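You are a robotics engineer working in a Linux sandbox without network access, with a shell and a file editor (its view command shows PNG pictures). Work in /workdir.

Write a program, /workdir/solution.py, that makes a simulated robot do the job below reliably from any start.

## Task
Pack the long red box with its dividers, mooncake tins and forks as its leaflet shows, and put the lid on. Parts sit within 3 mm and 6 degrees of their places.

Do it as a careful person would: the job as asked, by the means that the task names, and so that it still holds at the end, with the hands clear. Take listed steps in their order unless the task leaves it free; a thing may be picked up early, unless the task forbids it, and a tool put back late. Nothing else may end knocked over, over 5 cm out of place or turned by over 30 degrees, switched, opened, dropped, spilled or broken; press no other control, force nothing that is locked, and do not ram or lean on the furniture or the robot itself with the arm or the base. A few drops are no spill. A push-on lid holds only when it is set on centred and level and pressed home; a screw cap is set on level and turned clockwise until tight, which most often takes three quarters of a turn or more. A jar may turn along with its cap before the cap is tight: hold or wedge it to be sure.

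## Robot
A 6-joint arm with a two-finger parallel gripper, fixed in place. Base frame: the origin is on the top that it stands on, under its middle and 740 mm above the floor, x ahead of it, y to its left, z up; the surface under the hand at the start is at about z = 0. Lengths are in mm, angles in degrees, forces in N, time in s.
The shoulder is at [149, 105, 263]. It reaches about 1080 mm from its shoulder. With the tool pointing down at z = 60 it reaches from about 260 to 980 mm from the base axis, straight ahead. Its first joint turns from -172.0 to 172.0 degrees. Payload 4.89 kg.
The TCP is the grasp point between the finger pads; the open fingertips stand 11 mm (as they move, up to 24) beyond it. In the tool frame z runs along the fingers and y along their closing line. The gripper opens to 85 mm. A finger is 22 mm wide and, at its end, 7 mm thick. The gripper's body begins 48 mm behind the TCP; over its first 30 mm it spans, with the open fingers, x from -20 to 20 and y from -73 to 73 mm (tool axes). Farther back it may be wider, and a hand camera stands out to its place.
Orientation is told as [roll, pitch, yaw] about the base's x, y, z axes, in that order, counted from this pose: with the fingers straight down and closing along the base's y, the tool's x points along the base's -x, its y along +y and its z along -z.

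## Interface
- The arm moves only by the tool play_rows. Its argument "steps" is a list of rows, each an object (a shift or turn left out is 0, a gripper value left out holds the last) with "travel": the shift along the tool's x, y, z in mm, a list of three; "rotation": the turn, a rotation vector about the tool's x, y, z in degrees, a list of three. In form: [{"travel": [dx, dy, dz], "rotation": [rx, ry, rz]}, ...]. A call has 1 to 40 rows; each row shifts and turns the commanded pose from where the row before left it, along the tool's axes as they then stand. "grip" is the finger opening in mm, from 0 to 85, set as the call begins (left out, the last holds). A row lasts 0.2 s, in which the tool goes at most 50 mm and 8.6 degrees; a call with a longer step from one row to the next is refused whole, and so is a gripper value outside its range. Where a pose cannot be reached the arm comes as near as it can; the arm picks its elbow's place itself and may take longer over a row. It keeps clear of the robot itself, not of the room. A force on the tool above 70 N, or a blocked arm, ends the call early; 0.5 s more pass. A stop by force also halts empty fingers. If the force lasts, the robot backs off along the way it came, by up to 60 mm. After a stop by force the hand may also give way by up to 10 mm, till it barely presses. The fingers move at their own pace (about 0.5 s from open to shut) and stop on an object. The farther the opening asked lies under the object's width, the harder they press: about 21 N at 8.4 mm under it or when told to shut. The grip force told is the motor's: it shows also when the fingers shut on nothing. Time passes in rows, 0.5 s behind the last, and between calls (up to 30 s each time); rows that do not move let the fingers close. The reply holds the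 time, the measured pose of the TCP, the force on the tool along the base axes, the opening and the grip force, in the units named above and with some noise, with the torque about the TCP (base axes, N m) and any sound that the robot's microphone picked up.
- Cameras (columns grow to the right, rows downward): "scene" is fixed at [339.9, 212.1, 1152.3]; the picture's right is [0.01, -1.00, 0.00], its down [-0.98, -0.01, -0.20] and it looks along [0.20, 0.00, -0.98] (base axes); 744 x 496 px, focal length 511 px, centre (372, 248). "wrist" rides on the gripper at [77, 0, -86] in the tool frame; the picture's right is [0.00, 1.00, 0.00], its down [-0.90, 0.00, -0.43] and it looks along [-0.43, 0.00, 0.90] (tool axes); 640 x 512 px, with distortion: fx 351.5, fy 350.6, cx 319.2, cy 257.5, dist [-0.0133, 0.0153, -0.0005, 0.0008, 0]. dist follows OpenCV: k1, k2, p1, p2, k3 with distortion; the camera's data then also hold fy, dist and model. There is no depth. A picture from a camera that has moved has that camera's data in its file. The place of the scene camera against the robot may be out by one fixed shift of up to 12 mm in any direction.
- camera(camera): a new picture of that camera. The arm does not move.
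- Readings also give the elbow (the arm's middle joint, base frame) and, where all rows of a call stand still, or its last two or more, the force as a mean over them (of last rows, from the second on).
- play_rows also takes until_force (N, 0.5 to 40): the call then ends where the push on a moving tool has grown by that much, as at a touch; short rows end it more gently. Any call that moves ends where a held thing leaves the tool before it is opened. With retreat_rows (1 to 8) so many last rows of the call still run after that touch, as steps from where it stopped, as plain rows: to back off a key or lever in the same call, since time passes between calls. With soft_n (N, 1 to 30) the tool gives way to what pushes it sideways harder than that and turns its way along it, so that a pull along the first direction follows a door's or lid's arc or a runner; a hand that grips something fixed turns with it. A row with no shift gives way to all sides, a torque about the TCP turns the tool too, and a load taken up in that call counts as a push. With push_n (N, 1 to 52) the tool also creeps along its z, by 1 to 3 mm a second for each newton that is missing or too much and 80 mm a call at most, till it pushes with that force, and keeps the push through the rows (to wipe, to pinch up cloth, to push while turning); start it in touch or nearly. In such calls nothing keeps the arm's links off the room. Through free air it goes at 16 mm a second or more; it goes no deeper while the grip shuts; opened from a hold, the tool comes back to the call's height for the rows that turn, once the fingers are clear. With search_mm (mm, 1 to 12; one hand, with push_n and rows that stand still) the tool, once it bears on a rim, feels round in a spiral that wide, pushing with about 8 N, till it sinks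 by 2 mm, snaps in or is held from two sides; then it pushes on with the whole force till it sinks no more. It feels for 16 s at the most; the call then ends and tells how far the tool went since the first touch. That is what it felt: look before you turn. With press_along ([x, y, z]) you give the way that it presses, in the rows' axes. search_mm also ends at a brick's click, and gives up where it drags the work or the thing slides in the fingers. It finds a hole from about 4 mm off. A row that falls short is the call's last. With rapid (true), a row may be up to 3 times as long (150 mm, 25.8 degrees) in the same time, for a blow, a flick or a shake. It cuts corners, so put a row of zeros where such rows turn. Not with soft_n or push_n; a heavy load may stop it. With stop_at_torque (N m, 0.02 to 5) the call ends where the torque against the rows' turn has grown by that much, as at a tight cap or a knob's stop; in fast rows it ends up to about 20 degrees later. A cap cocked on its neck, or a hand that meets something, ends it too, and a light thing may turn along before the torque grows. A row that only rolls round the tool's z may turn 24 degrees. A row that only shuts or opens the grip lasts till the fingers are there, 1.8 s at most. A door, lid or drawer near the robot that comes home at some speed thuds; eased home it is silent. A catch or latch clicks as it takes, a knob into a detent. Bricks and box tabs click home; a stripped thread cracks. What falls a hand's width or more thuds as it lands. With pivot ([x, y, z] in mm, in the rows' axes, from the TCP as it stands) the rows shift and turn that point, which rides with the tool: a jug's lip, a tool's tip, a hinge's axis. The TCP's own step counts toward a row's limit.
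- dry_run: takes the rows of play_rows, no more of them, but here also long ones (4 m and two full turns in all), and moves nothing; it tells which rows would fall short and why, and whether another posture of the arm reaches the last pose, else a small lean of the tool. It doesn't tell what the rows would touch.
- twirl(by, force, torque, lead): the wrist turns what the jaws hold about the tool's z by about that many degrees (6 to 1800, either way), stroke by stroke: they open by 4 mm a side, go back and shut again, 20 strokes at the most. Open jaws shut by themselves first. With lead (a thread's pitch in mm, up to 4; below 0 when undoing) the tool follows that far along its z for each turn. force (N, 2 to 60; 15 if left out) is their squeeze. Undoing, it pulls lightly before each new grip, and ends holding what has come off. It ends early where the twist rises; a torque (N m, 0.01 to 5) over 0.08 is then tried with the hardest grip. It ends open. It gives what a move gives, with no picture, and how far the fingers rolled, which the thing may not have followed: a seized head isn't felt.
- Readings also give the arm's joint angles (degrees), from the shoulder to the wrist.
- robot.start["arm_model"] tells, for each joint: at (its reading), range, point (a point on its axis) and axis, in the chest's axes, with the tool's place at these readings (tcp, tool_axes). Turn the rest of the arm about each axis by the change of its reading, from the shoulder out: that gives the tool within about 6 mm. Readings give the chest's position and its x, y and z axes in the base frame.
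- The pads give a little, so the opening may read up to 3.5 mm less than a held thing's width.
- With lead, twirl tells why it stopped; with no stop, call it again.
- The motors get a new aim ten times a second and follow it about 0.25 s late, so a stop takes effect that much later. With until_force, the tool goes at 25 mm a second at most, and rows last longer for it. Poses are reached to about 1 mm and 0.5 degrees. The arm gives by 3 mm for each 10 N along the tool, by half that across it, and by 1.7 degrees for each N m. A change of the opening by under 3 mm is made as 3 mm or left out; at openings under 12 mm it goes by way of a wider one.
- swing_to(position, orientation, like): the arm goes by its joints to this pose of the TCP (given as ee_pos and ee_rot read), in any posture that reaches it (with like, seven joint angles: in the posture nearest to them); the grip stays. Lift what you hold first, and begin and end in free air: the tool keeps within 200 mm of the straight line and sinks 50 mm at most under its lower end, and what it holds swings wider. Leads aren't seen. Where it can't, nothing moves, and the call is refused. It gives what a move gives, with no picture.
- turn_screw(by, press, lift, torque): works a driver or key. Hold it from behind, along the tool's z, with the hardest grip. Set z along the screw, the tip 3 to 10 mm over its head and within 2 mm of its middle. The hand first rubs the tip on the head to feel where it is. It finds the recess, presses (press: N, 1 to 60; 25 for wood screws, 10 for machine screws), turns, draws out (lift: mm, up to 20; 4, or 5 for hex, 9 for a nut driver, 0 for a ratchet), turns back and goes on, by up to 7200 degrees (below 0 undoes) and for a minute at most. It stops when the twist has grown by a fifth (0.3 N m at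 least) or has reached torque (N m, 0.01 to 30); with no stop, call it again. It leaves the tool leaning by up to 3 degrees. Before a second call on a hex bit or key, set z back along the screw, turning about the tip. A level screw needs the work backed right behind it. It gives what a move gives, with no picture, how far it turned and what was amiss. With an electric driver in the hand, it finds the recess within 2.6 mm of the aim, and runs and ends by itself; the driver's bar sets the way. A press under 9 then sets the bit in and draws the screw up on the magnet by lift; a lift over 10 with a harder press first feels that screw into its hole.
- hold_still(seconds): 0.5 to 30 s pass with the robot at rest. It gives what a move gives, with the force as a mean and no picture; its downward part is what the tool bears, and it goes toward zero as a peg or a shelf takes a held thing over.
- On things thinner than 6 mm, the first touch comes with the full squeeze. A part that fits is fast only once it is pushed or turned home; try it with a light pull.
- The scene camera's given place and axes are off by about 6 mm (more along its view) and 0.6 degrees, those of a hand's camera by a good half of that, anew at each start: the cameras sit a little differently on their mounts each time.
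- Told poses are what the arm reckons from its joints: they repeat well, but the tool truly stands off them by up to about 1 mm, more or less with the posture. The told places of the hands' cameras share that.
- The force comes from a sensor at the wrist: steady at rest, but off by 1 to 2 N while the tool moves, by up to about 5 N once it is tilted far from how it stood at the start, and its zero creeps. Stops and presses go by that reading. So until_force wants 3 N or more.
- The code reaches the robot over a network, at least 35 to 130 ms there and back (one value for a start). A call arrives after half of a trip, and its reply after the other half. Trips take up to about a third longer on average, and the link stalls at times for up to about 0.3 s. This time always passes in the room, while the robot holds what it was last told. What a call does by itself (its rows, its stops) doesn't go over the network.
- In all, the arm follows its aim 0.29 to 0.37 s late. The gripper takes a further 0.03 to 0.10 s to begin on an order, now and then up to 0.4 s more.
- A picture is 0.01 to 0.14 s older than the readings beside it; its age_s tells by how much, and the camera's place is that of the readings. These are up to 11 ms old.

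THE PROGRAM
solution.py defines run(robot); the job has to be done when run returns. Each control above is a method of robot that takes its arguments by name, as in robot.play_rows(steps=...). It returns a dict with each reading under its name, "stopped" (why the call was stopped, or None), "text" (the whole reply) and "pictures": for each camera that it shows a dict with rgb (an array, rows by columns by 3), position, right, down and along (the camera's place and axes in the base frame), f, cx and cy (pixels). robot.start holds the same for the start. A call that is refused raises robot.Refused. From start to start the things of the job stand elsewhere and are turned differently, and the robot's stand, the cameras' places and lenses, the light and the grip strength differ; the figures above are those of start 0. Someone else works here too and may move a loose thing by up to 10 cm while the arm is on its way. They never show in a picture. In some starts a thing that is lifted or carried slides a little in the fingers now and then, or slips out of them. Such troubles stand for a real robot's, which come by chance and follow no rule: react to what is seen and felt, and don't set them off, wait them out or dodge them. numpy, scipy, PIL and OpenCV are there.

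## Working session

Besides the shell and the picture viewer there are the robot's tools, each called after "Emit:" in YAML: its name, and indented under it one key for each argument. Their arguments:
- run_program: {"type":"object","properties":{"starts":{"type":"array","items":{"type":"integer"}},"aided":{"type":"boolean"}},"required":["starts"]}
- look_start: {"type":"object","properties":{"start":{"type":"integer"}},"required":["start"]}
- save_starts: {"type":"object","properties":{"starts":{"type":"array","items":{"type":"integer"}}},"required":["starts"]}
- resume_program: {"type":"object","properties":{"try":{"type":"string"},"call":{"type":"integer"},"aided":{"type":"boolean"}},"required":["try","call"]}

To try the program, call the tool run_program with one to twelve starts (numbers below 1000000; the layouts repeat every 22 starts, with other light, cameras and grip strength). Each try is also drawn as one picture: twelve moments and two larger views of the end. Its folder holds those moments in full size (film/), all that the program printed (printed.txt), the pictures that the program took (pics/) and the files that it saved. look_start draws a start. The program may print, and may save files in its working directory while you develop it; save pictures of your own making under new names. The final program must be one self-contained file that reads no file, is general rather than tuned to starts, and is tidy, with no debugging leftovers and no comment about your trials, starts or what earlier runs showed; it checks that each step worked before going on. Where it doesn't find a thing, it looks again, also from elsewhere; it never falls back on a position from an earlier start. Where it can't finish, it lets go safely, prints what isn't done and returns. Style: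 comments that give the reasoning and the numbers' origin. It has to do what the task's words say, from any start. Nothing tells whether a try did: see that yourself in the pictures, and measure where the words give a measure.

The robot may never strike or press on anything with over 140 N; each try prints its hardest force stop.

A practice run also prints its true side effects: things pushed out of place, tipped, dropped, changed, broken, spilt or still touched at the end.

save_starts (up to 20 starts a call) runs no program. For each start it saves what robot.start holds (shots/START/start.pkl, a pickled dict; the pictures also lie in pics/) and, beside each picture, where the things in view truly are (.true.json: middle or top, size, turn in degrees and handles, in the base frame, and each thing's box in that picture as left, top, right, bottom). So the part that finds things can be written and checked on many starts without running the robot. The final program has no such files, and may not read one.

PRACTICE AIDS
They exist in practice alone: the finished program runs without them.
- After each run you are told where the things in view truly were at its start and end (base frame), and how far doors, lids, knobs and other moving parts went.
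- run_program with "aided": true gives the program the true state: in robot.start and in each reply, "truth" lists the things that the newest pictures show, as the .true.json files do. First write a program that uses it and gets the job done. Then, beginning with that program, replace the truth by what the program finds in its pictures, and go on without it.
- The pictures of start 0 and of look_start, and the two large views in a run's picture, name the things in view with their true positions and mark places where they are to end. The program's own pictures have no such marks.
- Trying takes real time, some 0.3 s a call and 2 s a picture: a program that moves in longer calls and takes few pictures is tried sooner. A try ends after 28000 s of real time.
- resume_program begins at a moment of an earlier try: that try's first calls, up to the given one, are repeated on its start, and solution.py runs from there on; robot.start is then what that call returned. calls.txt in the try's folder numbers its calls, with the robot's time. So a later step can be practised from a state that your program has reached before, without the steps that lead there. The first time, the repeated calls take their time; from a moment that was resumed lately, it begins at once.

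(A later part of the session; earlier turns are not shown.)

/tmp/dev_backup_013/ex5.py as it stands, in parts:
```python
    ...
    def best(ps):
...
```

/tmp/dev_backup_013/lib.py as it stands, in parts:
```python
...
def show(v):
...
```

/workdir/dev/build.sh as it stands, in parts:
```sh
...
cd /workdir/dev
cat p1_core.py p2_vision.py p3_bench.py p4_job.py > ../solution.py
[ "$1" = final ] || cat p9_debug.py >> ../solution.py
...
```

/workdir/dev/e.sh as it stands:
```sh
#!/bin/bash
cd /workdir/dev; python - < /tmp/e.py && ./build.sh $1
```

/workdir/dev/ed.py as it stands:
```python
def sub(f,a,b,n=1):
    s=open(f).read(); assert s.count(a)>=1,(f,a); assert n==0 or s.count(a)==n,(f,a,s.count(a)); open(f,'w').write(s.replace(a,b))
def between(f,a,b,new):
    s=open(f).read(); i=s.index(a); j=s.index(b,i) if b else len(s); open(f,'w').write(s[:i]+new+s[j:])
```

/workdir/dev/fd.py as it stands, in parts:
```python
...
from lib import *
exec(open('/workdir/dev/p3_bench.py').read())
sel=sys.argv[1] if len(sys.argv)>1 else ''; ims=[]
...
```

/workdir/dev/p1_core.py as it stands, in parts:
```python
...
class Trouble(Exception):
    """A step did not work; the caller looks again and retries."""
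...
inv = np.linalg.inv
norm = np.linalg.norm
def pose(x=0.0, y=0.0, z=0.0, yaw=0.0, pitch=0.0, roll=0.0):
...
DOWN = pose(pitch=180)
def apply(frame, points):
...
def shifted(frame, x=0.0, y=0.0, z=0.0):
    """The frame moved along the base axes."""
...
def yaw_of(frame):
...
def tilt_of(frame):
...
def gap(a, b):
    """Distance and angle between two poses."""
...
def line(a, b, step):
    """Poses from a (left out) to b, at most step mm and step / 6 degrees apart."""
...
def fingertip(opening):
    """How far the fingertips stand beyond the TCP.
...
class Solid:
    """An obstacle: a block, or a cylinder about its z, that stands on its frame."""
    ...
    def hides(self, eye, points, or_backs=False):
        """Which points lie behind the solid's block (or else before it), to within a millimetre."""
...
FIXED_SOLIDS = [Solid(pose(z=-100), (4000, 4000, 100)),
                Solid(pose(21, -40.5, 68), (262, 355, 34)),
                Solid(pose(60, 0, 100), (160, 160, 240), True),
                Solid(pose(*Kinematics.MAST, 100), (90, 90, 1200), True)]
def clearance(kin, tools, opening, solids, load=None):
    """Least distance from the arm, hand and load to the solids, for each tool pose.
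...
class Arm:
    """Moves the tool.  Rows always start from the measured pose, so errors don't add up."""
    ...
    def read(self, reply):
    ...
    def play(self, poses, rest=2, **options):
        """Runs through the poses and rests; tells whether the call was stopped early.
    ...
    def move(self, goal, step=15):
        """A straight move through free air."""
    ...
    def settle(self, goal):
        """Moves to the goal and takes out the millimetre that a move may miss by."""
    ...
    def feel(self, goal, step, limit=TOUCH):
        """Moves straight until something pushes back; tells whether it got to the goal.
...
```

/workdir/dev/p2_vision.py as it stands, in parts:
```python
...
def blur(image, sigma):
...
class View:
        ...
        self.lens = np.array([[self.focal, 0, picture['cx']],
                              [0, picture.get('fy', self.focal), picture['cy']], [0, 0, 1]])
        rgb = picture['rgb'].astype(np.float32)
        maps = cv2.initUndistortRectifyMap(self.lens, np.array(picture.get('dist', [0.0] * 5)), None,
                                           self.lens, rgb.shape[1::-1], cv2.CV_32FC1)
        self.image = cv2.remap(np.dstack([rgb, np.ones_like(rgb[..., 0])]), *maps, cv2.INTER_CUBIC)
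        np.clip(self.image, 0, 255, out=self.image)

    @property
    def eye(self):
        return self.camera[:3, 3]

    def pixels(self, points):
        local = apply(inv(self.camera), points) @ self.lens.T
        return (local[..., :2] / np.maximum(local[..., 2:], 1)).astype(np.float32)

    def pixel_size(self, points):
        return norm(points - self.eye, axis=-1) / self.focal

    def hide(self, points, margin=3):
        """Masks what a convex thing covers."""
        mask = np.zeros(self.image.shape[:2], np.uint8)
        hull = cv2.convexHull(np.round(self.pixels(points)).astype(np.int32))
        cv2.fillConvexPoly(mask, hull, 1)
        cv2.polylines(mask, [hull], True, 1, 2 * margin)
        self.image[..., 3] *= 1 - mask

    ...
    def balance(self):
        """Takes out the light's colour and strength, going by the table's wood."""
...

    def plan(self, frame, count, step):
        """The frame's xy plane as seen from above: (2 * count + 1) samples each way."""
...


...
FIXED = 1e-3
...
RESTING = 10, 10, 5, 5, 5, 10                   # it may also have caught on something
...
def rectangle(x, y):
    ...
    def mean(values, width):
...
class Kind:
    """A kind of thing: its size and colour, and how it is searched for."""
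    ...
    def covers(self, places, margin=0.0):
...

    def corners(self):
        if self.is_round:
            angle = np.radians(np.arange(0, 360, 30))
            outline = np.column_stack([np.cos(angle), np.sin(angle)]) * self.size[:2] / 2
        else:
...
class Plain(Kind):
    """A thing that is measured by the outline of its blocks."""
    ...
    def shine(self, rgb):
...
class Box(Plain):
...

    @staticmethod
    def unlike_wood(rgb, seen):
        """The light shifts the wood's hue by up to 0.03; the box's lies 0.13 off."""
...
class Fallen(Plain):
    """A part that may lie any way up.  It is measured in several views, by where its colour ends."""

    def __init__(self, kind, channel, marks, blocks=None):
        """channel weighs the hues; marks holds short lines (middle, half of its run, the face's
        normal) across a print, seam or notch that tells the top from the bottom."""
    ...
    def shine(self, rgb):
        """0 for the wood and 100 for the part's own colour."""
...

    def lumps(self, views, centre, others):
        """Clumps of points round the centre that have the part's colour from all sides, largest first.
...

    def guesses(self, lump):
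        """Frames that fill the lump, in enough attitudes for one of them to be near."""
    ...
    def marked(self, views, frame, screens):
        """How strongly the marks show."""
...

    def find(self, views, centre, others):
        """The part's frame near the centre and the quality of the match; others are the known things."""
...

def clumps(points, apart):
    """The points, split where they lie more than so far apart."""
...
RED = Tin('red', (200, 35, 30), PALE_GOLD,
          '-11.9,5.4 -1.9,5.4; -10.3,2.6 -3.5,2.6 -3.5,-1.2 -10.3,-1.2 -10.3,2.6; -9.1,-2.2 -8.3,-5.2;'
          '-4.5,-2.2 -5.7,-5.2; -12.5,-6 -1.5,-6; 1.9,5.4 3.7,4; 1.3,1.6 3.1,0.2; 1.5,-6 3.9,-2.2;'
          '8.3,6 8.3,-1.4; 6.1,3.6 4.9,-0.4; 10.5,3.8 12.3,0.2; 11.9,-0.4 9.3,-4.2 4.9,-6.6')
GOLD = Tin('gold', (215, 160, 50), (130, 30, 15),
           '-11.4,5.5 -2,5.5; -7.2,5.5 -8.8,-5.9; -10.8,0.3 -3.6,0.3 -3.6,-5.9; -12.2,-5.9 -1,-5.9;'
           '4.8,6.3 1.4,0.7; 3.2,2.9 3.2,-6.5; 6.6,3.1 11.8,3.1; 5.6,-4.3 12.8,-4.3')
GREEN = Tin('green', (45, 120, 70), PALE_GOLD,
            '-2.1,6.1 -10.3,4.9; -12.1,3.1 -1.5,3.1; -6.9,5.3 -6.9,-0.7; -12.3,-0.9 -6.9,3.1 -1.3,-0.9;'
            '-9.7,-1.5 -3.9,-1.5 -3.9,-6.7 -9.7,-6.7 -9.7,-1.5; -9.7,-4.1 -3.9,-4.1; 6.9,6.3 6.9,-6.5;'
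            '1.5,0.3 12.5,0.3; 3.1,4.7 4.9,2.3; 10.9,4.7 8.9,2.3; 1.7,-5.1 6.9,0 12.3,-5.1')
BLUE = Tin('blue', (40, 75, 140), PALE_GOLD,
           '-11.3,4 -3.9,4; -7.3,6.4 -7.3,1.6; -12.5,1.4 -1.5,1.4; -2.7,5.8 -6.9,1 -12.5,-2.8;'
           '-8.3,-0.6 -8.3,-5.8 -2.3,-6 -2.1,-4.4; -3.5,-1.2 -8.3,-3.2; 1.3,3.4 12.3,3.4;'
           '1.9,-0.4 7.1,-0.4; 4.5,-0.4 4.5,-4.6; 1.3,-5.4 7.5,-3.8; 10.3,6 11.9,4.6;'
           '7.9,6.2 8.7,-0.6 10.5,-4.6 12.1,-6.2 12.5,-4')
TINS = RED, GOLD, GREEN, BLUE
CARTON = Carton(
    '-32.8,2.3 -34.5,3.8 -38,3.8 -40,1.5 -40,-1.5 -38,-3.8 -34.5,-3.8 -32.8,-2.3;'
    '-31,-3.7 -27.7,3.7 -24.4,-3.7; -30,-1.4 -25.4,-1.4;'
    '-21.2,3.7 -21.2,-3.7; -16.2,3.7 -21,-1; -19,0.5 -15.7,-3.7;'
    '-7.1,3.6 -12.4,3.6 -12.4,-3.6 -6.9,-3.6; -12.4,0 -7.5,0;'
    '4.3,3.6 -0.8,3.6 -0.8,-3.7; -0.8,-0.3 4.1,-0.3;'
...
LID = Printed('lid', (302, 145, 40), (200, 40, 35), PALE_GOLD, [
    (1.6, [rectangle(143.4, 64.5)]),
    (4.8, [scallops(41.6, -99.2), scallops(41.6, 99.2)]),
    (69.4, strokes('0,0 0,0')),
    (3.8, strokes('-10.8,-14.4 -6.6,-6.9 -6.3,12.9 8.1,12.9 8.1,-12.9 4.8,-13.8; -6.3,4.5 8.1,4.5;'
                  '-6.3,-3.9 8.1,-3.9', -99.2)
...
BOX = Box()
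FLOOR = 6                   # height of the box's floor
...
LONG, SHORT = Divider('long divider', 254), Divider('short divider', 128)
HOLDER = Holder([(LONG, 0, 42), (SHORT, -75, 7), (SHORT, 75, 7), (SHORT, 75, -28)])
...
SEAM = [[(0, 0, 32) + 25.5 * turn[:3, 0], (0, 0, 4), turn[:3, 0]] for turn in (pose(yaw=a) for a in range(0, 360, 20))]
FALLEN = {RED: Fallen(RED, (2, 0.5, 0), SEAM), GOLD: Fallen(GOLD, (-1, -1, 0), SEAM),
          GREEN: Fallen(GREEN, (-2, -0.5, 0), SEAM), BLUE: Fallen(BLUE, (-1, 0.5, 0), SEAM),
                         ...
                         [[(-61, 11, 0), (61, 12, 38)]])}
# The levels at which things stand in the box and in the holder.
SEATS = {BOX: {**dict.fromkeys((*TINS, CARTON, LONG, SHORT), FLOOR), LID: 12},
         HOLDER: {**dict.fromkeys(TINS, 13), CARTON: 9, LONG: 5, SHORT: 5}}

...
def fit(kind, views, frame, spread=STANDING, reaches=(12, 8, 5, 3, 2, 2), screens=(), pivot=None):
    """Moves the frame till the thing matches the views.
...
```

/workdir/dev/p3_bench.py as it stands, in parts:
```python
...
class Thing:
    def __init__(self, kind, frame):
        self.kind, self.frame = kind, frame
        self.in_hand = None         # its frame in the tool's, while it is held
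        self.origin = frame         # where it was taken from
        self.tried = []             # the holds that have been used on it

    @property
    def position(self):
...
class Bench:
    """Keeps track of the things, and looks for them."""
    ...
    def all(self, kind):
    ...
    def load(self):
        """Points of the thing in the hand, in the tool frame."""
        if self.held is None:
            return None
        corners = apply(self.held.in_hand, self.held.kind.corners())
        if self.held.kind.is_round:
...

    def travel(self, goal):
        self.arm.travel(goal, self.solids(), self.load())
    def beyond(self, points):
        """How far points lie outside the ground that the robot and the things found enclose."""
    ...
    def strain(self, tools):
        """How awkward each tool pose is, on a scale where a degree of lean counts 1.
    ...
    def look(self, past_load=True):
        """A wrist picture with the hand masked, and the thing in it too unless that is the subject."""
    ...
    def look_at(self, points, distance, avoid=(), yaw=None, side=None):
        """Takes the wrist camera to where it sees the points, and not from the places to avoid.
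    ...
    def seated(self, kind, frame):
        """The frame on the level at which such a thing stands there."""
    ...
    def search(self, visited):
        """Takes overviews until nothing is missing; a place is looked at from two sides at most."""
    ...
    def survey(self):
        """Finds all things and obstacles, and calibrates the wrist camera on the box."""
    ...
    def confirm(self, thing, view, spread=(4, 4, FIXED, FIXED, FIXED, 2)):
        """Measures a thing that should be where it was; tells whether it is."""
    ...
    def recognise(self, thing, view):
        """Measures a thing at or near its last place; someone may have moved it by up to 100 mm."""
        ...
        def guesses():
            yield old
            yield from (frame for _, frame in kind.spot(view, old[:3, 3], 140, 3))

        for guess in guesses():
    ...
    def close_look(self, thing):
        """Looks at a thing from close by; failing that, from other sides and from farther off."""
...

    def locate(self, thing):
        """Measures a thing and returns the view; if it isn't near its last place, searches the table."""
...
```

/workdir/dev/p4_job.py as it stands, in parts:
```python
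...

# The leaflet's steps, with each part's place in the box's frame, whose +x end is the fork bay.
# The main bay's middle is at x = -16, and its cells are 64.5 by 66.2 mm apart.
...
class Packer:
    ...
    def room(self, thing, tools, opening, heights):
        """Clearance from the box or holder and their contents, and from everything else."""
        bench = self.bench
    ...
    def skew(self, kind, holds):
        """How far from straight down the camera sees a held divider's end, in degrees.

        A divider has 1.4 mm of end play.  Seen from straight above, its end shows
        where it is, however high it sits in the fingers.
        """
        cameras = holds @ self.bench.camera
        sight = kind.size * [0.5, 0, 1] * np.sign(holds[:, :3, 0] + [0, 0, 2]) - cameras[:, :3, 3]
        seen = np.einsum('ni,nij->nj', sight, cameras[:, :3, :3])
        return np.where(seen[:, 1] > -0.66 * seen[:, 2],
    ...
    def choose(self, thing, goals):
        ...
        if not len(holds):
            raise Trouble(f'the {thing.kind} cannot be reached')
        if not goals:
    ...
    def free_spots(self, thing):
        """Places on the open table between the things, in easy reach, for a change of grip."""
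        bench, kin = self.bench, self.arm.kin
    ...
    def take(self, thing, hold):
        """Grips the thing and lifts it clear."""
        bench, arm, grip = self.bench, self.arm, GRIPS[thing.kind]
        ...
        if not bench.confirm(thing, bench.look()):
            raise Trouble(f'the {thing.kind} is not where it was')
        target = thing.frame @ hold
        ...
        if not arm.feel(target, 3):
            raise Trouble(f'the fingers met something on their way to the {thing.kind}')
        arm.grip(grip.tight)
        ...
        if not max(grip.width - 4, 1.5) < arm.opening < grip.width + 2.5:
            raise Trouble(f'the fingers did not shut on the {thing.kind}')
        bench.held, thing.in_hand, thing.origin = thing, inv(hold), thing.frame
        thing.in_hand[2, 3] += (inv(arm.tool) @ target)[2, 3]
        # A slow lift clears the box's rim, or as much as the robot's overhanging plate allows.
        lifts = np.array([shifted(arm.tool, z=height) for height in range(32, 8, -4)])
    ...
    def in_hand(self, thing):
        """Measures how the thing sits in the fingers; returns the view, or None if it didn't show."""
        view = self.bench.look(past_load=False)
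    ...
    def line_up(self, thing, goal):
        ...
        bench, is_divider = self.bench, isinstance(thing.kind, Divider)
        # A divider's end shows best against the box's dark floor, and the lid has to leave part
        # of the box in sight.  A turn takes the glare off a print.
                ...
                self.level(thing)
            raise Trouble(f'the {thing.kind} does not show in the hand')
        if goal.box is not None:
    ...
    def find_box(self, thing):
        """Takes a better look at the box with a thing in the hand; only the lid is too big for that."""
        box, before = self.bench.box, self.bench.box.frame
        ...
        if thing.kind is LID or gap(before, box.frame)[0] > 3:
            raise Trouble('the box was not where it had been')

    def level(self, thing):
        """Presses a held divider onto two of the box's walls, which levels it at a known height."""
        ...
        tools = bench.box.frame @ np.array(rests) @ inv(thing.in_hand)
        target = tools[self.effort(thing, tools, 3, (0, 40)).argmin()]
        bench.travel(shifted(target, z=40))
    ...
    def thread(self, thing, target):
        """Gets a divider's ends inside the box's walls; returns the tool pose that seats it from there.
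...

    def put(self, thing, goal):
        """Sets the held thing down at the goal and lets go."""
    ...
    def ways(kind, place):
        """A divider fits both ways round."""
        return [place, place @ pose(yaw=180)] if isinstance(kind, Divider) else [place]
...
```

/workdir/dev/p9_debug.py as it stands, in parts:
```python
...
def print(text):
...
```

View /tmp/m.png

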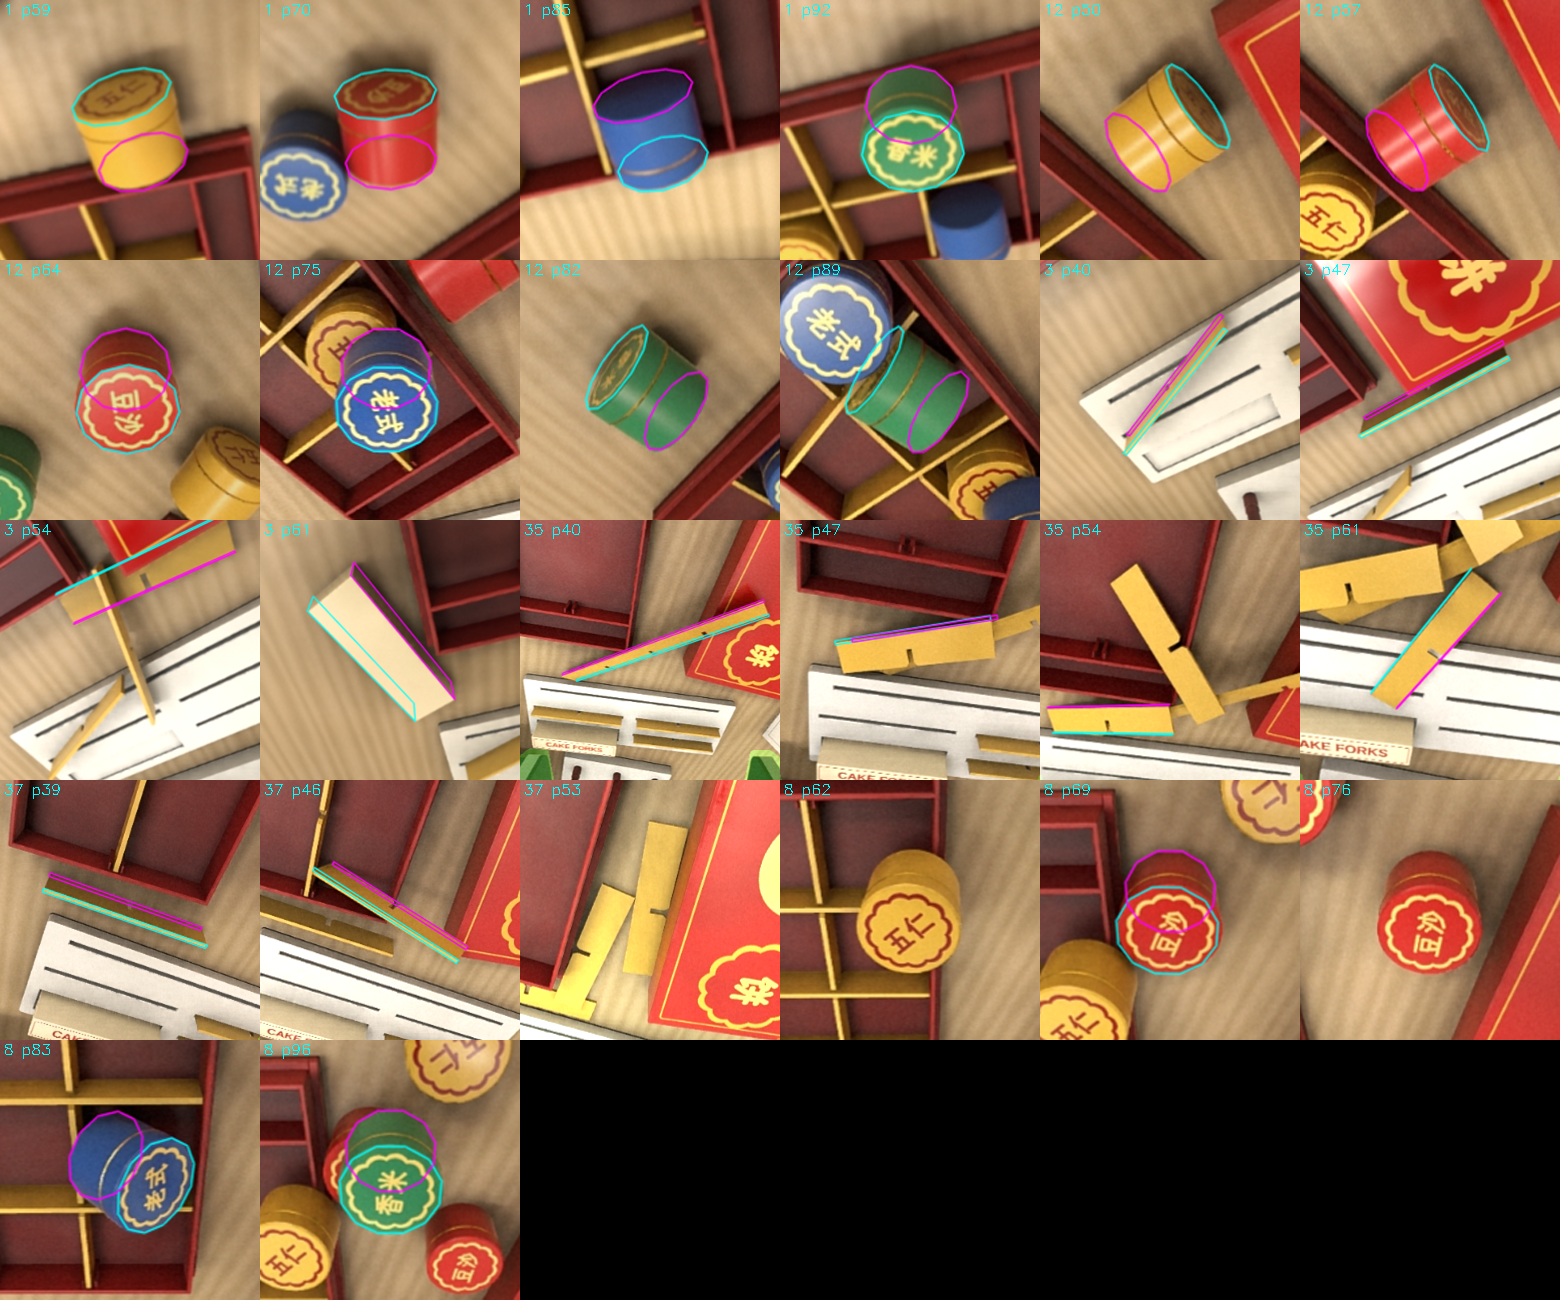

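```bash
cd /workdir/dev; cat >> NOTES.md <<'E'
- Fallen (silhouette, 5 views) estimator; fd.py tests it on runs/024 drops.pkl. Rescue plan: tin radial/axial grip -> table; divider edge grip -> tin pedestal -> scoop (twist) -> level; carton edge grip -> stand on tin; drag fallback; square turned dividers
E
cat > /tmp/e.py <<'E'
from ed import *
# ---------------- vision
between('p2_vision.py','    def lumps(self','    def guesses(self','''    def votes(self, views, points, others):
        """For each point, how many views show the part's colour there, less two for each that doesn't.

        A view has no say where a known thing is in the way, or lends its own like colour.
        """
        table, votes = np.resize(points, (len(points) // 1000 + 1, 1000, 3)), []
        for view in views:
            # Widened by 2 pixels, a divider on its edge doesn't fall between the points.
            coloured = cv2.dilate(np.float32(blur(self.shine(view.image[..., :3]), 1) > 50), np.ones((5, 5)))
            votes.append(cv2.remap((3 * coloured - 2) * (view.image[..., 3] > 0.95), view.pixels(table), None,
                                   cv2.INTER_NEAREST).ravel()[:len(points)])
        likely = (np.array(votes) > 0).sum(0) >= 2
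        points, votes = points[likely], np.array(votes)[:, likely]
        for other in others:
            for solid in other.solids():
                is_alike = self.shine(other.kind.colour) > 60 and solid.half[2] > 3
                votes[:, solid.distance(points) < 1] = 0
                votes[np.array([solid.hides(view.eye, points, is_alike) for view in views])] = 0
        result = np.zeros(len(likely))
        result[likely] = votes.sum(0)
        return result

''')
between('p2_vision.py','    def find(self, views','def clumps','''    def refine(self, views, frame, reaches, screens=(), turn=25):
        spread = 15, 15, 15, turn, turn, FIXED if self.is_round else turn
        return fit(self, views, frame, spread, reaches, screens, self.blocks[0].mean(0))[:2]

    def find(self, views, centre, others):
        """The part's frame near the centre and the quality of the match; others are the known things."""
        screens = [solid for other in others for solid in other.solids()]
        side, (low, high) = np.arange(-200, 201, 4), self.blocks[0]
        points = np.stack(np.meshgrid(centre[0] + side, centre[1] + side, np.arange(2, 110, 4)), -1).reshape(-1, 3)
        lumps = sorted(clumps(points[self.votes(views, points, others) >= 2], 7), key=len, reverse=True)
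        rough = [self.refine(views, guess, (16, 12, 8, 5))
                 for lump in lumps[:3] if len(lump) > 25 for guess in self.guesses(lump)]
        fine = [self.refine(views, frame, (8, 5, 3, 2), screens)
                for frame, _ in sorted(rough, key=lambda found: -found[1])[:5]]
        # Edges alone can also be those of other things, so the inside has to have the colour too.
        inside = low + (high - low) * list(itertools.product(np.linspace(0.2, 0.8, 4), repeat=3))
        fine = [found for found in fine if np.mean(self.votes(views, apply(found[0], inside), others) > 0) > 0.4]
        frame, quality = max(fine, key=lambda found: found[1], default=(np.eye(4), 0.0))
        # The outline is the same from either side, and upside down.
        middle = pose(*(low + high) / 2)
        frame = frame @ middle @ pose(yaw=180 * (frame[2, 1] < 0)) @ inv(middle)
        return max((frame, frame @ middle @ pose(pitch=180) @ inv(middle)),
                   key=lambda turned: self.marked(views, turned, screens)), quality


''')
sub('p2_vision.py','''    def __init__(self, kind, channel, marks, blocks=None):
        """channel weighs the hues;''','''    GOOD = 0.4              # shaded sides and neighbours of its own colour leave gaps in the outline

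    def __init__(self, kind, channel, marks, blocks=None):
        """channel weighs the hues;''')
between('p2_vision.py',"FALLEN = {RED","# The levels at which things stand",'''LETTERS = [[(x, 0, 38), (8, 0, 0), (0, 0, 1)] for x in (-30, -15, 0, 15, 30)]
REDNESS, YELLOWNESS, LIGHTNESS = (2, 0.5, 0), (-1, -1, 0), (0, 0.2, 1)
FALLEN = {RED: [Fallen(RED, REDNESS, SEAM)], GREEN: [Fallen(GREEN, (-2, -0.5, 0), SEAM)],
          GOLD: [Fallen(GOLD, YELLOWNESS, SEAM)], BLUE: [Fallen(BLUE, (-1, 0.5, 0), SEAM)],
          LONG: [Fallen(LONG, YELLOWNESS, [[(x, 1.5 * y, 21), (7, 0, 0), (0, y, 0)]
                                           for x in (-64.5, 0, 64.5) for y in (-1, 1)])],
          SHORT: [Fallen(SHORT, YELLOWNESS, [[(0, 1.5 * y, 5), (7, 0, 0), (0, y, 0)] for y in (-1, 1)])],
          # Only the carton's lit face stands out from the wood: a side, or its top.
          CARTON: [Fallen(CARTON, LIGHTNESS, LETTERS, [[low, (61, 12, 38)]])
                   for low in ((-61, 11, 0), (-61, -12, 37))],
          LID: [Fallen(LID, REDNESS, [[(x, 0, 40), (25, 0, 0), (0, 0, 1)] for x in (-99, 99)])]}
''')
sub('p2_vision.py',"CARTON: 9, LONG: 5, SHORT: 5}}","CARTON: 9, LONG: 5, SHORT: 5},\n         LID: dict.fromkeys(TINS, 40)}")
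# ---------------- bench
sub('p3_bench.py','''        self.in_hand = None         # its frame in the tool's, while it is held
        self.origin = frame         # where it was taken from
''','''        self.in_hand = None         # its frame in the tool's, while it is held
        self.grip = None            # how it is held
        self.origin = frame         # where it last stood
        self.has_fallen = False     # it may lie any way up, and on anything
''')
sub('p3_bench.py','''    def corners(self):
        return apply(self.frame, self.kind.corners())
''','''    @property
    def middle(self):
        return apply(self.frame, self.kind.size * (0, 0, 0.5))

    def corners(self):
        return apply(self.frame, self.kind.corners())

    def edges(self):
        """Points along its upper and lower outline."""
        corners = self.corners()
        return corners if self.kind.is_round else np.vstack(np.linspace(corners, np.roll(corners, 2, 0), 9))
''')
between('p3_bench.py','''        if self.held is None:
            return None
        corners = apply(self.held.in_hand''','    def travel(self, goal)','''        return self.held and Thing(self.held.kind, self.held.in_hand).edges()

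''')
sub('p3_bench.py',"            yield from (frame for _, frame in kind.spot(view, old[:3, 3], 140, 3))\n",
"""            # What has fallen may stand on the lid.
            for level in [old[2, 3]] + [0, 40] * thing.has_fallen:
                yield from (frame for _, frame in kind.spot(view, (*old[:2, 3], level), 140, 3))
""")
between('p3_bench.py','    def locate(self, thing)',None,'''    def look_round(self, thing, place):
        """Measures a fallen part near the place, from above and from four sides; tells whether it is there."""
        kind, views = thing.kind, []
        # It may stand higher than anything else does.
        self.unknown = [Solid(pose(*place[:2]), (300, 300, 90), True)]
        points = apply(pose(*place[:2], 20), np.pad(rectangle(50, 50)[:4], ((0, 0), (0, 1))))
        for tilt, bearing in ((0, 0), (40, 0), (40, 90), (40, 180), (40, 270)):
            with contextlib.suppress(Trouble):
                views.append(self.look_at(points, 330 - 2 * tilt + 0.4 * kind.size[0],
                                          side=pose(yaw=bearing, pitch=tilt)[:3, 2]))
        self.unknown = []
        if len(views) < 3:
            return False
        others = [other for other in self.things if other is not thing and norm(other.position - place) < 450]
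        # The fall may have shifted what it hit.
        for other in others:
            if other.kind in (BOX, LID) and kind is not LID and other.kind.solid(other.frame).distance(place) < 90:
                any(self.recognise(other, view) for view in views[:2])
        views = [view.balance() for view in views]
        frame, quality, shape = max(((*shape.find(views, place, others), shape) for shape in FALLEN[kind]),
                                    key=lambda found: found[1])
        if quality < Fallen.GOOD:
            return False
        # A tin's turn is read later, so its x is laid uppermost; the rest are taken to point as they did.
        turn = (np.degrees(np.arctan2(frame[2, 1], frame[2, 0])) if kind.is_round
                else 180 * (frame[:3, 0] @ thing.frame[:3, 0] < 0))
        thing.frame, thing.shape = frame @ pose(yaw=turn), shape
        return True

    def find_fallen(self, thing, places):
        """Looks for a fallen part round the places; tells whether it lies other than it should stand."""
        for place in places:
            if self.look_round(thing, place):
                # Views that are aimed at it measure it better.
                if norm((thing.middle - place)[:2]) > 90:
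                    self.look_round(thing, thing.middle)
                seat = self.seated(thing.kind, thing.frame)
                thing.has_fallen = tilt_of(thing.frame) > 6 or abs(thing.position[2] - seat[2, 3]) > 4
                if not thing.has_fallen:
                    thing.frame = seat
                return thing.has_fallen
        return False

    def locate(self, thing):
        """Measures a thing and returns the view, or None if it has fallen and doesn't stand.

        If it isn't near its last place, the table is searched.
        """
        if thing.has_fallen and self.find_fallen(thing, [thing.middle]):
            return None
        for _ in range(3):
            if thing not in self.lost:
                # A divider that lies flat can pass for one that stands.
                view = None if thing.has_fallen and thing.kind in (LONG, SHORT) else self.close_look(thing)
                if view is not None:
                    thing.has_fallen = False
                    return view
                # A tin on its side can roll a long way.
                ring = np.array([apply(pose(*thing.middle, turn), (260, 0, 0)) for turn in range(0, 360, 60)])
                places = [thing.middle, *ring[np.argsort(self.beyond(ring))][:6 * thing.has_fallen]]
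                before = thing.frame
                if thing.kind in FALLEN and self.find_fallen(thing, places):
                    return None
                if thing.frame is not before or thing.kind not in self.WANTED:
                    continue
                self.lost.append(thing)
                self.mirages.append((thing.kind, thing.position))
            self.search([])
        raise Trouble(f'the {thing.kind} is not to be found')
''')
sub('p3_bench.py',"        self.has_fallen = False     # it may lie any way up, and on anything\n","        self.has_fallen = False     # it may lie any way up, and on anything\n        self.shape = None           # the outline by which it was then found\n")
E
./e.sh; python - <<'E'
s=open('p4_job.py').read()
i=s.index("    def level(self"); j=s.index("    def put(self")
k=s.index("    @staticmethod\n    def ways"); l=s.index("    def plan(self")
open('/tmp/level.txt','w').write(s[i:j]); open('/tmp/ways.txt','w').write(s[k:l])
E
cat > /tmp/p4_head.py <<'E'


# --------------------------------------------------------------------------
# Grips and places
# --------------------------------------------------------------------------

class Grip:
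    """A way of taking a part, with all the holds (tool poses in the part's frame) that it allows."""

    LEANS = 0, 6, -6, 12, -12, 20, -20, 30, -30, 40, -40

    def __init__(self, openings, tips, offsets=(0,), yaws=(0, 180), leans=LEANS, rolls=(0,),
                 bases=(np.eye(4),), twists=(0,)):
        """openings holds the part's width between the pads, and the openings asked to come, to hold and
        to let go.  The hand comes down the z of a base, till its tips are at that height.  offsets,
        yaws, leans and rolls are where along the part and how turned it may be; twists are how far
        the shutting fingers may turn the part about its lower edge."""
        self.width, self.wide, self.tight, self.loose = openings
        choices = list(itertools.product(bases, offsets, yaws, leans, rolls, twists))
        # The hand leans about its closing line, which lowers one corner of the 22 mm pads.
        # Rolled, it has to reach deeper for its upper finger to bear.
        self.holds = np.array([base @ pose(0, 0, tips + 11 * np.sin(np.radians(abs(lean))) - abs(roll) / 4, yaw)
                               @ pose(-offset, pitch=lean, roll=roll) @ DOWN @ pose(z=-fingertip(self.width))
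                               for base, offset, yaw, lean, roll, _ in choices])
        self.aims = np.array([pose(y=-np.sign(twist), roll=twist) for *_, twist in choices]) @ self.holds
        # Held off its middle, a part is apt to swing in the fingers; a roll or twist is the last resort.
        self.cost = np.array([0.15 * abs(offset) + 40 * bool(roll) + 2 * abs(twist)
                              for _, offset, _, _, roll, twist in choices])


# Tins and carton are held by the part that stands above the box's rim.  The carton cracks in a
# full grip, so it gets 2.5 mm of squeeze, about 7 N.
BESIDE_NOTCH = [*range(-45, -16, 4), *range(17, 46, 4)]
GRIPS = {**dict.fromkeys(TINS, Grip((51, 68, 41, 58), 30.5, yaws=np.arange(0, 360, 7.5))),
         LONG: Grip((3, 18, 0, 13), 11, range(0, 101, 5)),
         SHORT: Grip((3, 18, 0, 13), 11, BESIDE_NOTCH),
         CARTON: Grip((24, 40, 21.5, 33), 25, range(-48, 49, 12), rolls=(0, 12, -12, 20, -20)),
         LID: Grip((28, 50, 15, 45), 45, yaws=(90, 270))}
# How far a part may sit off in the fingers.  A held divider is seen edge-on, which shows neither
# its height nor its slope.
IN_HAND = {**dict.fromkeys(TINS, (3, 3, 3, 4, 4, 4)),
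           **dict.fromkeys((LONG, SHORT), (3, 1, FIXED, FIXED, FIXED, 0.4)),
           CARTON: (3, 1, 3, FIXED, 4, 1), LID: (2, 2, 2, 3, 2, 3)}
# How far above its seat a part may be let go; the others have to be right down.
DROPS = {**dict.fromkeys(TINS, 2), CARTON: 7}

# A fallen tin is taken round its middle, as deep as there is room for, or else by its ends.
ROUND_TIN = Grip((51, 57, 41, 62), 0, yaws=(0,), leans=(0,), bases=[
    pose(z=21, yaw=yaw, pitch=pitch) @ pose(z=-depth)
    for yaw in range(0, 360, 20) for pitch in range(-165, 181, 15) for depth in (8, 2, -3)])
ROUND_TIN.cost += np.tile((0, 10, 30), len(ROUND_TIN.cost) // 3)
BY_ITS_ENDS = Grip((42, 48, 32, 54), 7, yaws=(90, 270), bases=[pose(z=21, yaw=yaw, pitch=90) for yaw in (-20, 0, 20)])
# A divider or carton that lies flat is taken by its long edges, with the fingertips right down.
BY_ITS_EDGES = {kind: Grip(openings, tips, offsets, leans=leans,
                           bases=[pose(z=kind.size[2] / 2, roll=roll) for roll in (-90, 90)])
                for kind, openings, tips, offsets, leans in (
                    (LONG, (26, 32, 17, 36), 0, range(-96, 97, 16), (0,)),
                    (SHORT, (26, 32, 17, 36), 0, range(-48, 49, 12), (0,)),
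                    (CARTON, (38, 46, 35.5, 50), -4, (-48, 48), Grip.LEANS))}
# Where there is room under a flat divider, the hand comes in aslant and lifts it into its usual hold.
SCOOPS = {kind: Grip((3, 44, 0, 13), 10, offsets, leans=(0, 12, -12), twists=(-40, -30, -20, 20, 30, 40))
          for kind, offsets in ((LONG, range(-100, 101, 10)), (SHORT, BESIDE_NOTCH))}

# The leaflet's steps, with each part's place in the box's frame, whose +x end is the fork bay.
# The main bay's middle is at x = -16, and its cells are 64.5 by 66.2 mm apart.
COLUMNS = -16 + 64.5 * np.array([-1.5, -0.5, 0.5, 1.5])
DIVIDERS = [(LONG, pose(-16, 0, FLOOR))] + [(SHORT, pose(-16 + 64.5 * notch, 0, FLOOR, 90)) for notch in (-1, 0, 1)]
CONTENTS = [(tin, pose(COLUMNS[column], 33.1 * row, FLOOR)) for tin, column, row in (
    (GOLD, 2, 1), (GOLD, 1, -1), (RED, 3, 1), (RED, 0, -1),
    (BLUE, 0, 1), (BLUE, 3, -1), (GREEN, 1, 1), (GREEN, 2, -1))] + [(CARTON, pose(129, 0, FLOOR, 90))]
# Each stage hides the one before, which is therefore inspected once more as a whole.
STAGES = DIVIDERS, CONTENTS, [(LID, pose(z=12))]


def ways(kind, place):
    """A divider fits both ways round."""
    return [place, place @ pose(yaw=180)] if isinstance(kind, Divider) else [place]


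def laid(kind, spot, roll):
    """The frame of a part that is rolled so far and rests on the spot, a level frame under its middle."""
    frame = spot @ pose(roll=roll) @ pose(z=-kind.size[2] / 2)
    return shifted(frame, z=spot[2, 3] - Thing(kind, frame).corners()[:, 2].min())


def backed(tools, distance, is_aslant):
    """The tool poses drawn back: straight up, or else along the fingers."""
    return tools @ pose(z=-distance) if is_aslant else shifted(tools, z=distance)


class Planner:
    """Chooses how a part is taken and where it goes next."""

    def __init__(self, bench):
        self.bench, self.kin = bench, bench.arm.kin

    def room(self, thing, tools, opening):
        """Clearance from the box or holder and their contents, and from everything else."""
        bench = self.bench
        exact = [other for other in bench.things if other is not thing
                 and (other.kind in (BOX, HOLDER) or other.position[2] > 3)]
        return [clearance(self.kin, tools, opening, solids) for solids in
                ([solid for other in exact for solid in other.solids()], bench.solids(exact + [thing]))]

    def effort(self, thing, tools, opening, distances, is_aslant=False):
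        """The cost of working at each tool pose and so far back from it; infinite where there is no room."""
        cost = np.full(len(tools), np.inf)
        # Within 15 degrees of level, the hand would lie on the table.
        steep = tools[:, 2, 2] < -0.26
        exact, rough = np.min([self.room(thing, backed(tools[steep], distance, is_aslant), opening)
                               for distance in distances], 0)
        cost[steep] = np.where((exact > 0.8) & (rough > 0), self.bench.strain(tools[steep])
                               + 2 * np.maximum(18 - rough, 0) + 2 * np.maximum(2.5 - exact, 0), np.inf)
        return cost

    def skew(self, kind, holds):
        """How far from straight down the camera sees a held divider's end, in degrees.

        A divider has 1.4 mm of end play.  Seen from straight above, its end shows
        where it is, however high it sits in the fingers.
        """
        cameras = holds @ self.bench.camera
        sight = kind.size * [0.5, 0, 1] * np.sign(holds[:, :3, 0] + [0, 0, 2]) - cameras[:, :3, 3]
        seen = np.einsum('ni,nij->nj', sight, cameras[:, :3, :3])
        return np.where(seen[:, 1] > -0.66 * seen[:, 2],
                        np.degrees(np.arctan2(np.abs(sight[:, 0]), -sight[:, 2])), np.inf)

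    def taking(self, thing, grip, frame):
        """The cost of each of the grip's holds, with the part lying at that frame."""
        cost = grip.cost + self.effort(thing, frame @ grip.aims, grip.wide, (0, 16, 32, 50), thing.has_fallen)
        if grip.width == 3:
            cost += self.skew(thing.kind, grip.holds)
        # Whatever spoilt an earlier try, glare or something in the way, may spare another hold.
        for hold in thing.tried:
            cost += 8 * (norm((grip.holds - hold)[:, :3] * (1, 1, 1, 0.03), axis=(1, 2)) < 0.6)
        return cost

    def choose(self, thing, grip, goals, is_for_box):
        """The number of the best hold and the goal that it suits, or None."""
        if thing is self.bench.held:
            holds, cost = inv(thing.in_hand)[None], np.where([grip is thing.grip], 0, np.inf)
        else:
            holds, cost = grip.holds, self.taking(thing, grip, thing.frame)
        if is_for_box:
            # What is held askew is too uncertain for the box.
            cost[np.abs(holds[:, 2, 1]) > 0.17] = np.inf
        numbers = np.flatnonzero(cost < np.inf)
        goals = list(goals) if len(numbers) else []
        # The fingers may stop short in the box; on open ground, the touch is felt for.
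        heights = DROPS.get(thing.kind, 0) if is_for_box else 2, 30, 60
        costs = np.array([cost[numbers] + self.effort(thing, goal @ holds[numbers], grip.loose, heights)
                          for goal in goals])
        if not np.any(costs < np.inf):
            return None
        goal, hold = np.unravel_index(costs.argmin(), costs.shape)
        return numbers[hold], goals[goal]

    def on_the_table(self, thing, roll=0):
        """Places on the open table between the things, in easy reach, for a change of grip."""
        bench, origin = self.bench, self.kin.origin
        x, y = np.meshgrid(*[np.arange(-450, 451, 20)] * 2)
        spots = bench.box.position * (1, 1, 0) + np.column_stack([x.ravel(), y.ravel(), np.zeros(x.size)])
        sides = ConvexHull(np.vstack([other.corners() for other in bench.things]
                                     + [other.origin[:3, 3] for other in bench.things])[:, :2]).equations
        spots = spots[(spots[:, :2] @ sides[:, :2].T + sides[:, 2]).max(1) < -25]
        room = np.min([solid.distance(spots + (0, 0, z)) for z in (5, 45, 90)
                       for solid in bench.solids([thing]) + FIXED_SOLIDS[1:]], 0)
        room[BOX.covers(apply(inv(bench.box.frame), spots))] = 0
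        room -= thing.kind.size[0] / 2
        reach = norm(spots[:, :2] - origin[:2], axis=1)
        cost = (4 * np.maximum(55 - room, 0) + np.maximum(np.abs(reach - 570) - 200, 0)
                + 0.1 * norm(spots - thing.position, axis=1))
        for spot in spots[room > 15][np.argsort(cost[room > 15])[:12:4]]:
            yield from (laid(thing.kind, pose(*spot, yaw), roll) for yaw in range(0, 360, 45))
        if thing.kind is LID:
            yield thing.origin

    def on_a_tin(self, thing, rolls):
        """Places on top of a tin with room round the part; there the hand can get under its end."""
        for tin in self.bench.things:
            for yaw, roll in itertools.product(range(0, 360, 30), rolls) if tin.kind in TINS else ():
                frame = laid(thing.kind, pose(*tin.position + (0, 0, 42), yaw) @ pose(6), roll)
                points = Thing(thing.kind, shifted(frame, z=8)).edges()
                if min(solid.distance(points).min() for solid in self.bench.solids([thing])) > 6:
                    yield frame

    def for_scooping(self, thing):
        """The places on a tin from which a flat divider is scooped up best."""
        frames = list(self.on_a_tin(thing, (-90, 90)))
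        costs = np.array([self.taking(thing, SCOOPS[thing.kind], frame).min() for frame in frames])
        yield from (frames[number] for number in np.argsort(costs)[:20] if costs[number] < costs.min() + 25)

    def options(self, thing, place):
        """Grips with the goals that they can serve and whether those lie in the box, the most direct first."""
        kind = thing.kind
        in_box = [self.bench.box.frame @ way for way in ways(kind, place)]
        if isinstance(kind, Divider):
            yield GRIPS[kind], in_box, True
            if thing.has_fallen:
                yield SCOOPS[kind], in_box, True
                yield BY_ITS_EDGES[kind], self.for_scooping(thing), False
            return
        # The print of a fallen part is read once it stands on the table again.
        if not thing.has_fallen:
            yield GRIPS[kind], in_box, True
        yield ROUND_TIN if thing.has_fallen and kind.is_round else GRIPS[kind], self.on_the_table(thing), False
        if thing.has_fallen and kind.is_round:
            yield from ((grip, self.on_the_table(thing, 90), False) for grip in (ROUND_TIN, BY_ITS_ENDS))
        if thing.has_fallen and kind is CARTON:
            # Let go within 32 degrees of upright, the carton settles on its base.
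            yield BY_ITS_EDGES[kind], self.on_a_tin(thing, (-20, 20)), False

    def plan(self, thing, place):
        """The grip, the hold's number, the goal and whether that is in the box; None if nothing suits."""
        for grip, goals, is_for_box in self.options(thing, place):
            choice = self.choose(thing, grip, goals, is_for_box)
            if choice is not None:
                return grip, *choice, is_for_box
        return None

    def stroke(self, thing, starts, shift):
        """Of the places for the shut fingertips, the tool pose with most room along the shift, or None."""
        tools = np.array([pose(*start, yaw) @ DOWN @ pose(z=-fingertip(0)) for start, yaw in starts])
        cost = np.max([self.effort(thing, shifted(tools, *share * shift), 0, (2, 30)) for share in (0, 0.5, 1)], 0)
        return tools[cost.argmin()] if cost.min() < np.inf else None

    def ways_out(self, thing):
        """Level shifts that are free for a fallen part, first those that let a grip get at it soonest."""
        grip = ROUND_TIN if thing.kind.is_round else BY_ITS_EDGES.get(thing.kind, GRIPS[thing.kind])
        solids, points, found = self.bench.solids([thing]), thing.edges() + (0, 0, 2), []
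        for bearing in range(0, 360, 30):
            for length in range(4, 61, 4):
                shift = apply(pose(yaw=bearing), (length, 0, 0))
                if min(solid.distance(points + shift).min() for solid in solids) < -0.5:
                    break
                if length in (4, 8, 16, 32, 60):
                    cost = min(self.taking(thing, grip, shifted(thing.frame, *shift)).min(), 500)
                    found.append((cost + 0.5 * abs(length - 20), shift))
        return [shift for _, shift in sorted(found, key=lambda each: each[0])]


# --------------------------------------------------------------------------
# The job
# --------------------------------------------------------------------------

class Packer:
    TRIES = 12

    def __init__(self, robot):
        self.bench = Bench(robot)
        self.arm, self.planner = self.bench.arm, Planner(self.bench)
        self.done = []              # the parts that are packed, each with its place
        self.is_shaken = False      # something has fallen since the dividers were inspected

    # ----- handling

    def check_fallen(self, thing):
        """Follows a fallen part in a view from just above it; a tin on its side may still be rolling."""
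        screens = self.bench.screens(thing)
        frame, quality = thing.shape.refine([self.bench.look().balance()], thing.frame, (16, 12, 8, 5, 3, 2),
                                            screens, FIXED)
        shift = (frame - thing.frame)[:2, 3]
        if thing.kind.is_round and quality > Fallen.GOOD and norm(shift) > 3:
            thing.frame = shifted(thing.frame, *shift)

    def take(self, thing, grip, number):
        """Grips the thing and lifts it clear."""
        bench, arm, aim = self.bench, self.arm, grip.aims[number]
        thing.tried.append(grip.holds[number])
        # A fallen part's place is less sure, so the fingers open wider where there is room.
        arm.grip(next(wide for wide in grip.wide + thing.has_fallen * np.array([20, 10, 4, 0]) if wide == grip.wide
                      or min(self.planner.room(thing, (thing.frame @ aim @ pose(z=-4))[None], wide)) > 3))
        bench.travel(backed(thing.frame @ aim, 50, thing.has_fallen))
        if thing.has_fallen:
            self.check_fallen(thing)
        elif not bench.confirm(thing, bench.look()):
            raise Trouble(f'the {thing.kind} is not where it was')
        target = thing.frame @ aim
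        arm.settle(backed(target, 26, thing.has_fallen))
        # To bite a flat divider's 3 mm edges, the tips go on till they touch what it lies on.
        arm.feel(target @ pose(z=4 * (grip.width == 26)), 3)
        if (inv(target) @ arm.tool)[2, 3] < -2.5:
            raise Trouble(f'the fingers met something on their way to the {thing.kind}')
        arm.grip(grip.tight)
        # The pads give, so the opening may read up to 3.5 mm less than the width.
        if not max(grip.width - 4, 1.5) < arm.opening < grip.width + 2.5:
            raise Trouble(f'the fingers did not shut on the {thing.kind}')
        bench.held, thing.grip, thing.in_hand = thing, grip, inv(grip.holds[number])
        thing.in_hand[2, 3] += (inv(arm.tool) @ target)[2, 3]
        if not thing.has_fallen:
            thing.origin = thing.frame
        # A slow lift clears the box's rim, or as much as the robot's overhanging plate allows.
        lifts = np.array([shifted(arm.tool, z=height) for height in range(32, 8, -4)])
        arm.move(lifts[(clearance(arm.kin, lifts, grip.width, [], bench.load()) > 4).argmax()], 6)
        if thing.has_fallen and grip.width == 3:
            self.level(thing)

    def let_go(self, thing, frame):
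        self.arm.grip(thing.grip.loose)
        self.bench.held, thing.frame = None, frame
        # A hand that isn't upright may have a finger under the part.
        is_aslant = abs(self.arm.tool[2, 1]) > 0.4
        self.arm.move(backed(self.arm.tool, 40, is_aslant), 8)

    def set_down(self, thing, goal):
        """Lowers the held thing till it touches, at a goal outside the box, and lets go."""
        target = goal @ inv(thing.in_hand)
        self.bench.travel(shifted(target, z=30))
        # It may sit higher or lower in the fingers than is known, but they have to stay off the table.
        lows = np.array([shifted(target, z=height) for height in range(-8, 3)])
        self.arm.feel(lows[(clearance(self.arm.kin, lows, thing.grip.width, []) > 0).argmax()], 3)
        self.arm.move(shifted(self.arm.tool, z=1))
        thing.has_fallen = tilt_of(goal) > 1 or goal[2, 3] > 1 or thing.has_fallen and thing.kind.is_round
        self.let_go(thing, goal)

    def drag(self, thing):
        """Draws a fallen part that no grip can get at toward open ground, under the shut fingertips."""
        arm, top = self.arm, thing.middle + (0, 0, np.abs(thing.frame[2, 1:3]) @ thing.kind.size[1:] / 2)
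        starts = [(top + along * thing.frame[:3, 0], yaw_of(thing.frame) + turn) for turn in range(0, 360, 45)
                  for along in ([0] if thing.kind.is_round else thing.kind.size[0] * np.array([0, -0.2, 0.2]))]
        for shift in self.planner.ways_out(thing)[:20]:
            tool = self.planner.stroke(thing, starts, shift)
            if tool is not None:
                arm.grip(0)
                self.bench.travel(shifted(tool, z=30))
                if not arm.feel(shifted(tool, z=-10), 3):
                    # One more millimetre presses with 3 N, which grips better than the table does.
                    arm.play(line(shifted(arm.tool, z=-1), shifted(arm.tool, *shift[:2], -1), 4))
                    thing.frame = shifted(thing.frame, *shift)
                arm.move(shifted(arm.tool, z=40), 8)
                return
        raise Trouble(f'the {thing.kind} cannot be reached')

    def in_hand(self, thing):
        """Measures how the thing sits in the fingers; returns the view, or None if it didn't show."""
        view = self.bench.look(past_load=False)
        pad = apply(inv(thing.in_hand), (0, 0, 15))
        # It may have slid down by more than a fit can follow.
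        slides = [0] if isinstance(thing.kind, Divider) else [0, 5, 10]
        frame, quality, error = max((fit(thing.kind, [view], shifted(thing.frame, z=-slide),
                                         IN_HAND[thing.kind], (16, 12, 8, 5, 3, 2, 2), pivot=pad)
                                     for slide in slides), key=lambda found: found[1])
        if quality < Kind.STILL_THERE or error[0] > 1:
            return None
        thing.frame, thing.in_hand = frame, inv(self.arm.tool) @ frame
        view.hide(thing.corners())
        return view

    def hover(self, thing, place, aside=0, turn=0):
        """Takes the held thing over its place, or as far as can be to the camera's side of it."""
        bench = self.bench
        # From higher up, the box's ends show beside the lid.
        tool = shifted(bench.box.frame @ place @ pose(yaw=turn) @ inv(thing.in_hand),
                       z=85 if thing.kind is LID else 62)
        tools = np.array([shifted(tool, *share * aside * tool[:2, 0]) for share in (1, 0.7, 0.4, 0)])
        room = clearance(self.arm.kin, tools, self.arm.opening, bench.solids(), bench.load())
        bench.travel(tools[np.minimum(room, Arm.MARGIN + 2).argmax()])

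    def line_up(self, thing, place):
        """Measures the held thing and the box from over the place; returns the tool pose that seats it."""
        bench, is_divider = self.bench, isinstance(thing.kind, Divider)
        # A divider's end shows best against the box's dark floor, and the lid has to leave part
        # of the box in sight.  A turn takes the glare off a print.
        for turn in (0, 30, -30):
            self.hover(thing, place, -33 * (is_divider or thing.kind is LID), turn)
            view = self.in_hand(thing)
            if view is not None:
                break
        else:
            if is_divider:
                self.level(thing)
            else:
                self.put_aside(thing)
            raise Trouble(f'the {thing.kind} does not show in the hand')
        if is_divider:
            self.hover(thing, place, 40)
            view = bench.look()
        if not bench.confirm(bench.box, view):
            self.find_box(thing)
            self.hover(thing, place)
        return bench.box.frame @ place @ inv(thing.in_hand)

    def put_aside(self, thing):
        """Sets the held thing down on the open table, or else where it came from."""
        choice = self.planner.choose(thing, thing.grip, self.planner.on_the_table(thing), False)
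        self.set_down(thing, thing.origin if choice is None else choice[1])

    def find_box(self, thing):
        """Takes a better look at the box with a thing in the hand; only the lid is too big for that."""
        box, before = self.bench.box, self.bench.box.frame
        if thing.kind is LID:
            self.set_down(thing, thing.origin)
        self.bench.locate(box)
        if thing.kind is LID or gap(before, box.frame)[0] > 3:
            raise Trouble('the box was not where it had been')

E
cat > /tmp/p4_tail.py <<'E'
    def put(self, thing, place):
        """Sets the held thing in its place in the box and lets go."""
        bench, arm = self.bench, self.arm
        target = self.line_up(thing, place)
        # Where the fingers would meet the box first, they stop short and the part drops home.
        steps = np.array([shifted(target, z=height) for height in range(20)])
        short = (self.planner.room(thing, steps, thing.grip.loose)[0] > 1).argmax()
        arm.move(shifted(target, z=55), 25)
        if isinstance(thing.kind, Divider):
            target = self.thread(thing, target)
        else:
            arm.settle(shifted(target, z=34))
        # What has to be right down is felt onto its seat.  A tin would shift under that push.
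        arm.feel(shifted(target, z=short or (-0.5 if thing.kind in DROPS else -4)), 2)
        if arm.tool[2, 3] - target[2, 3] - short > 2.5:
            arm.move(shifted(target, z=62), 8)
            if isinstance(thing.kind, Divider):
                self.level(thing)
            else:
                # Nothing but a divider that has been turned can be in a cell's way.
                self.is_shaken = True
            raise Trouble(f'the {thing.kind} caught on something')
        if thing.kind is LID:
            # The arm gives by 3 mm for each 10 N, so this presses the lid home.
            arm.feel(shifted(target, z=-10), 2, 15)
            arm.move(target)
        thing.has_fallen = False
        self.let_go(thing, bench.box.frame @ place)

    def square(self, thing, turn):
        """Turns a short divider back about its notch, with the shut fingers in a cell that it has swung into."""
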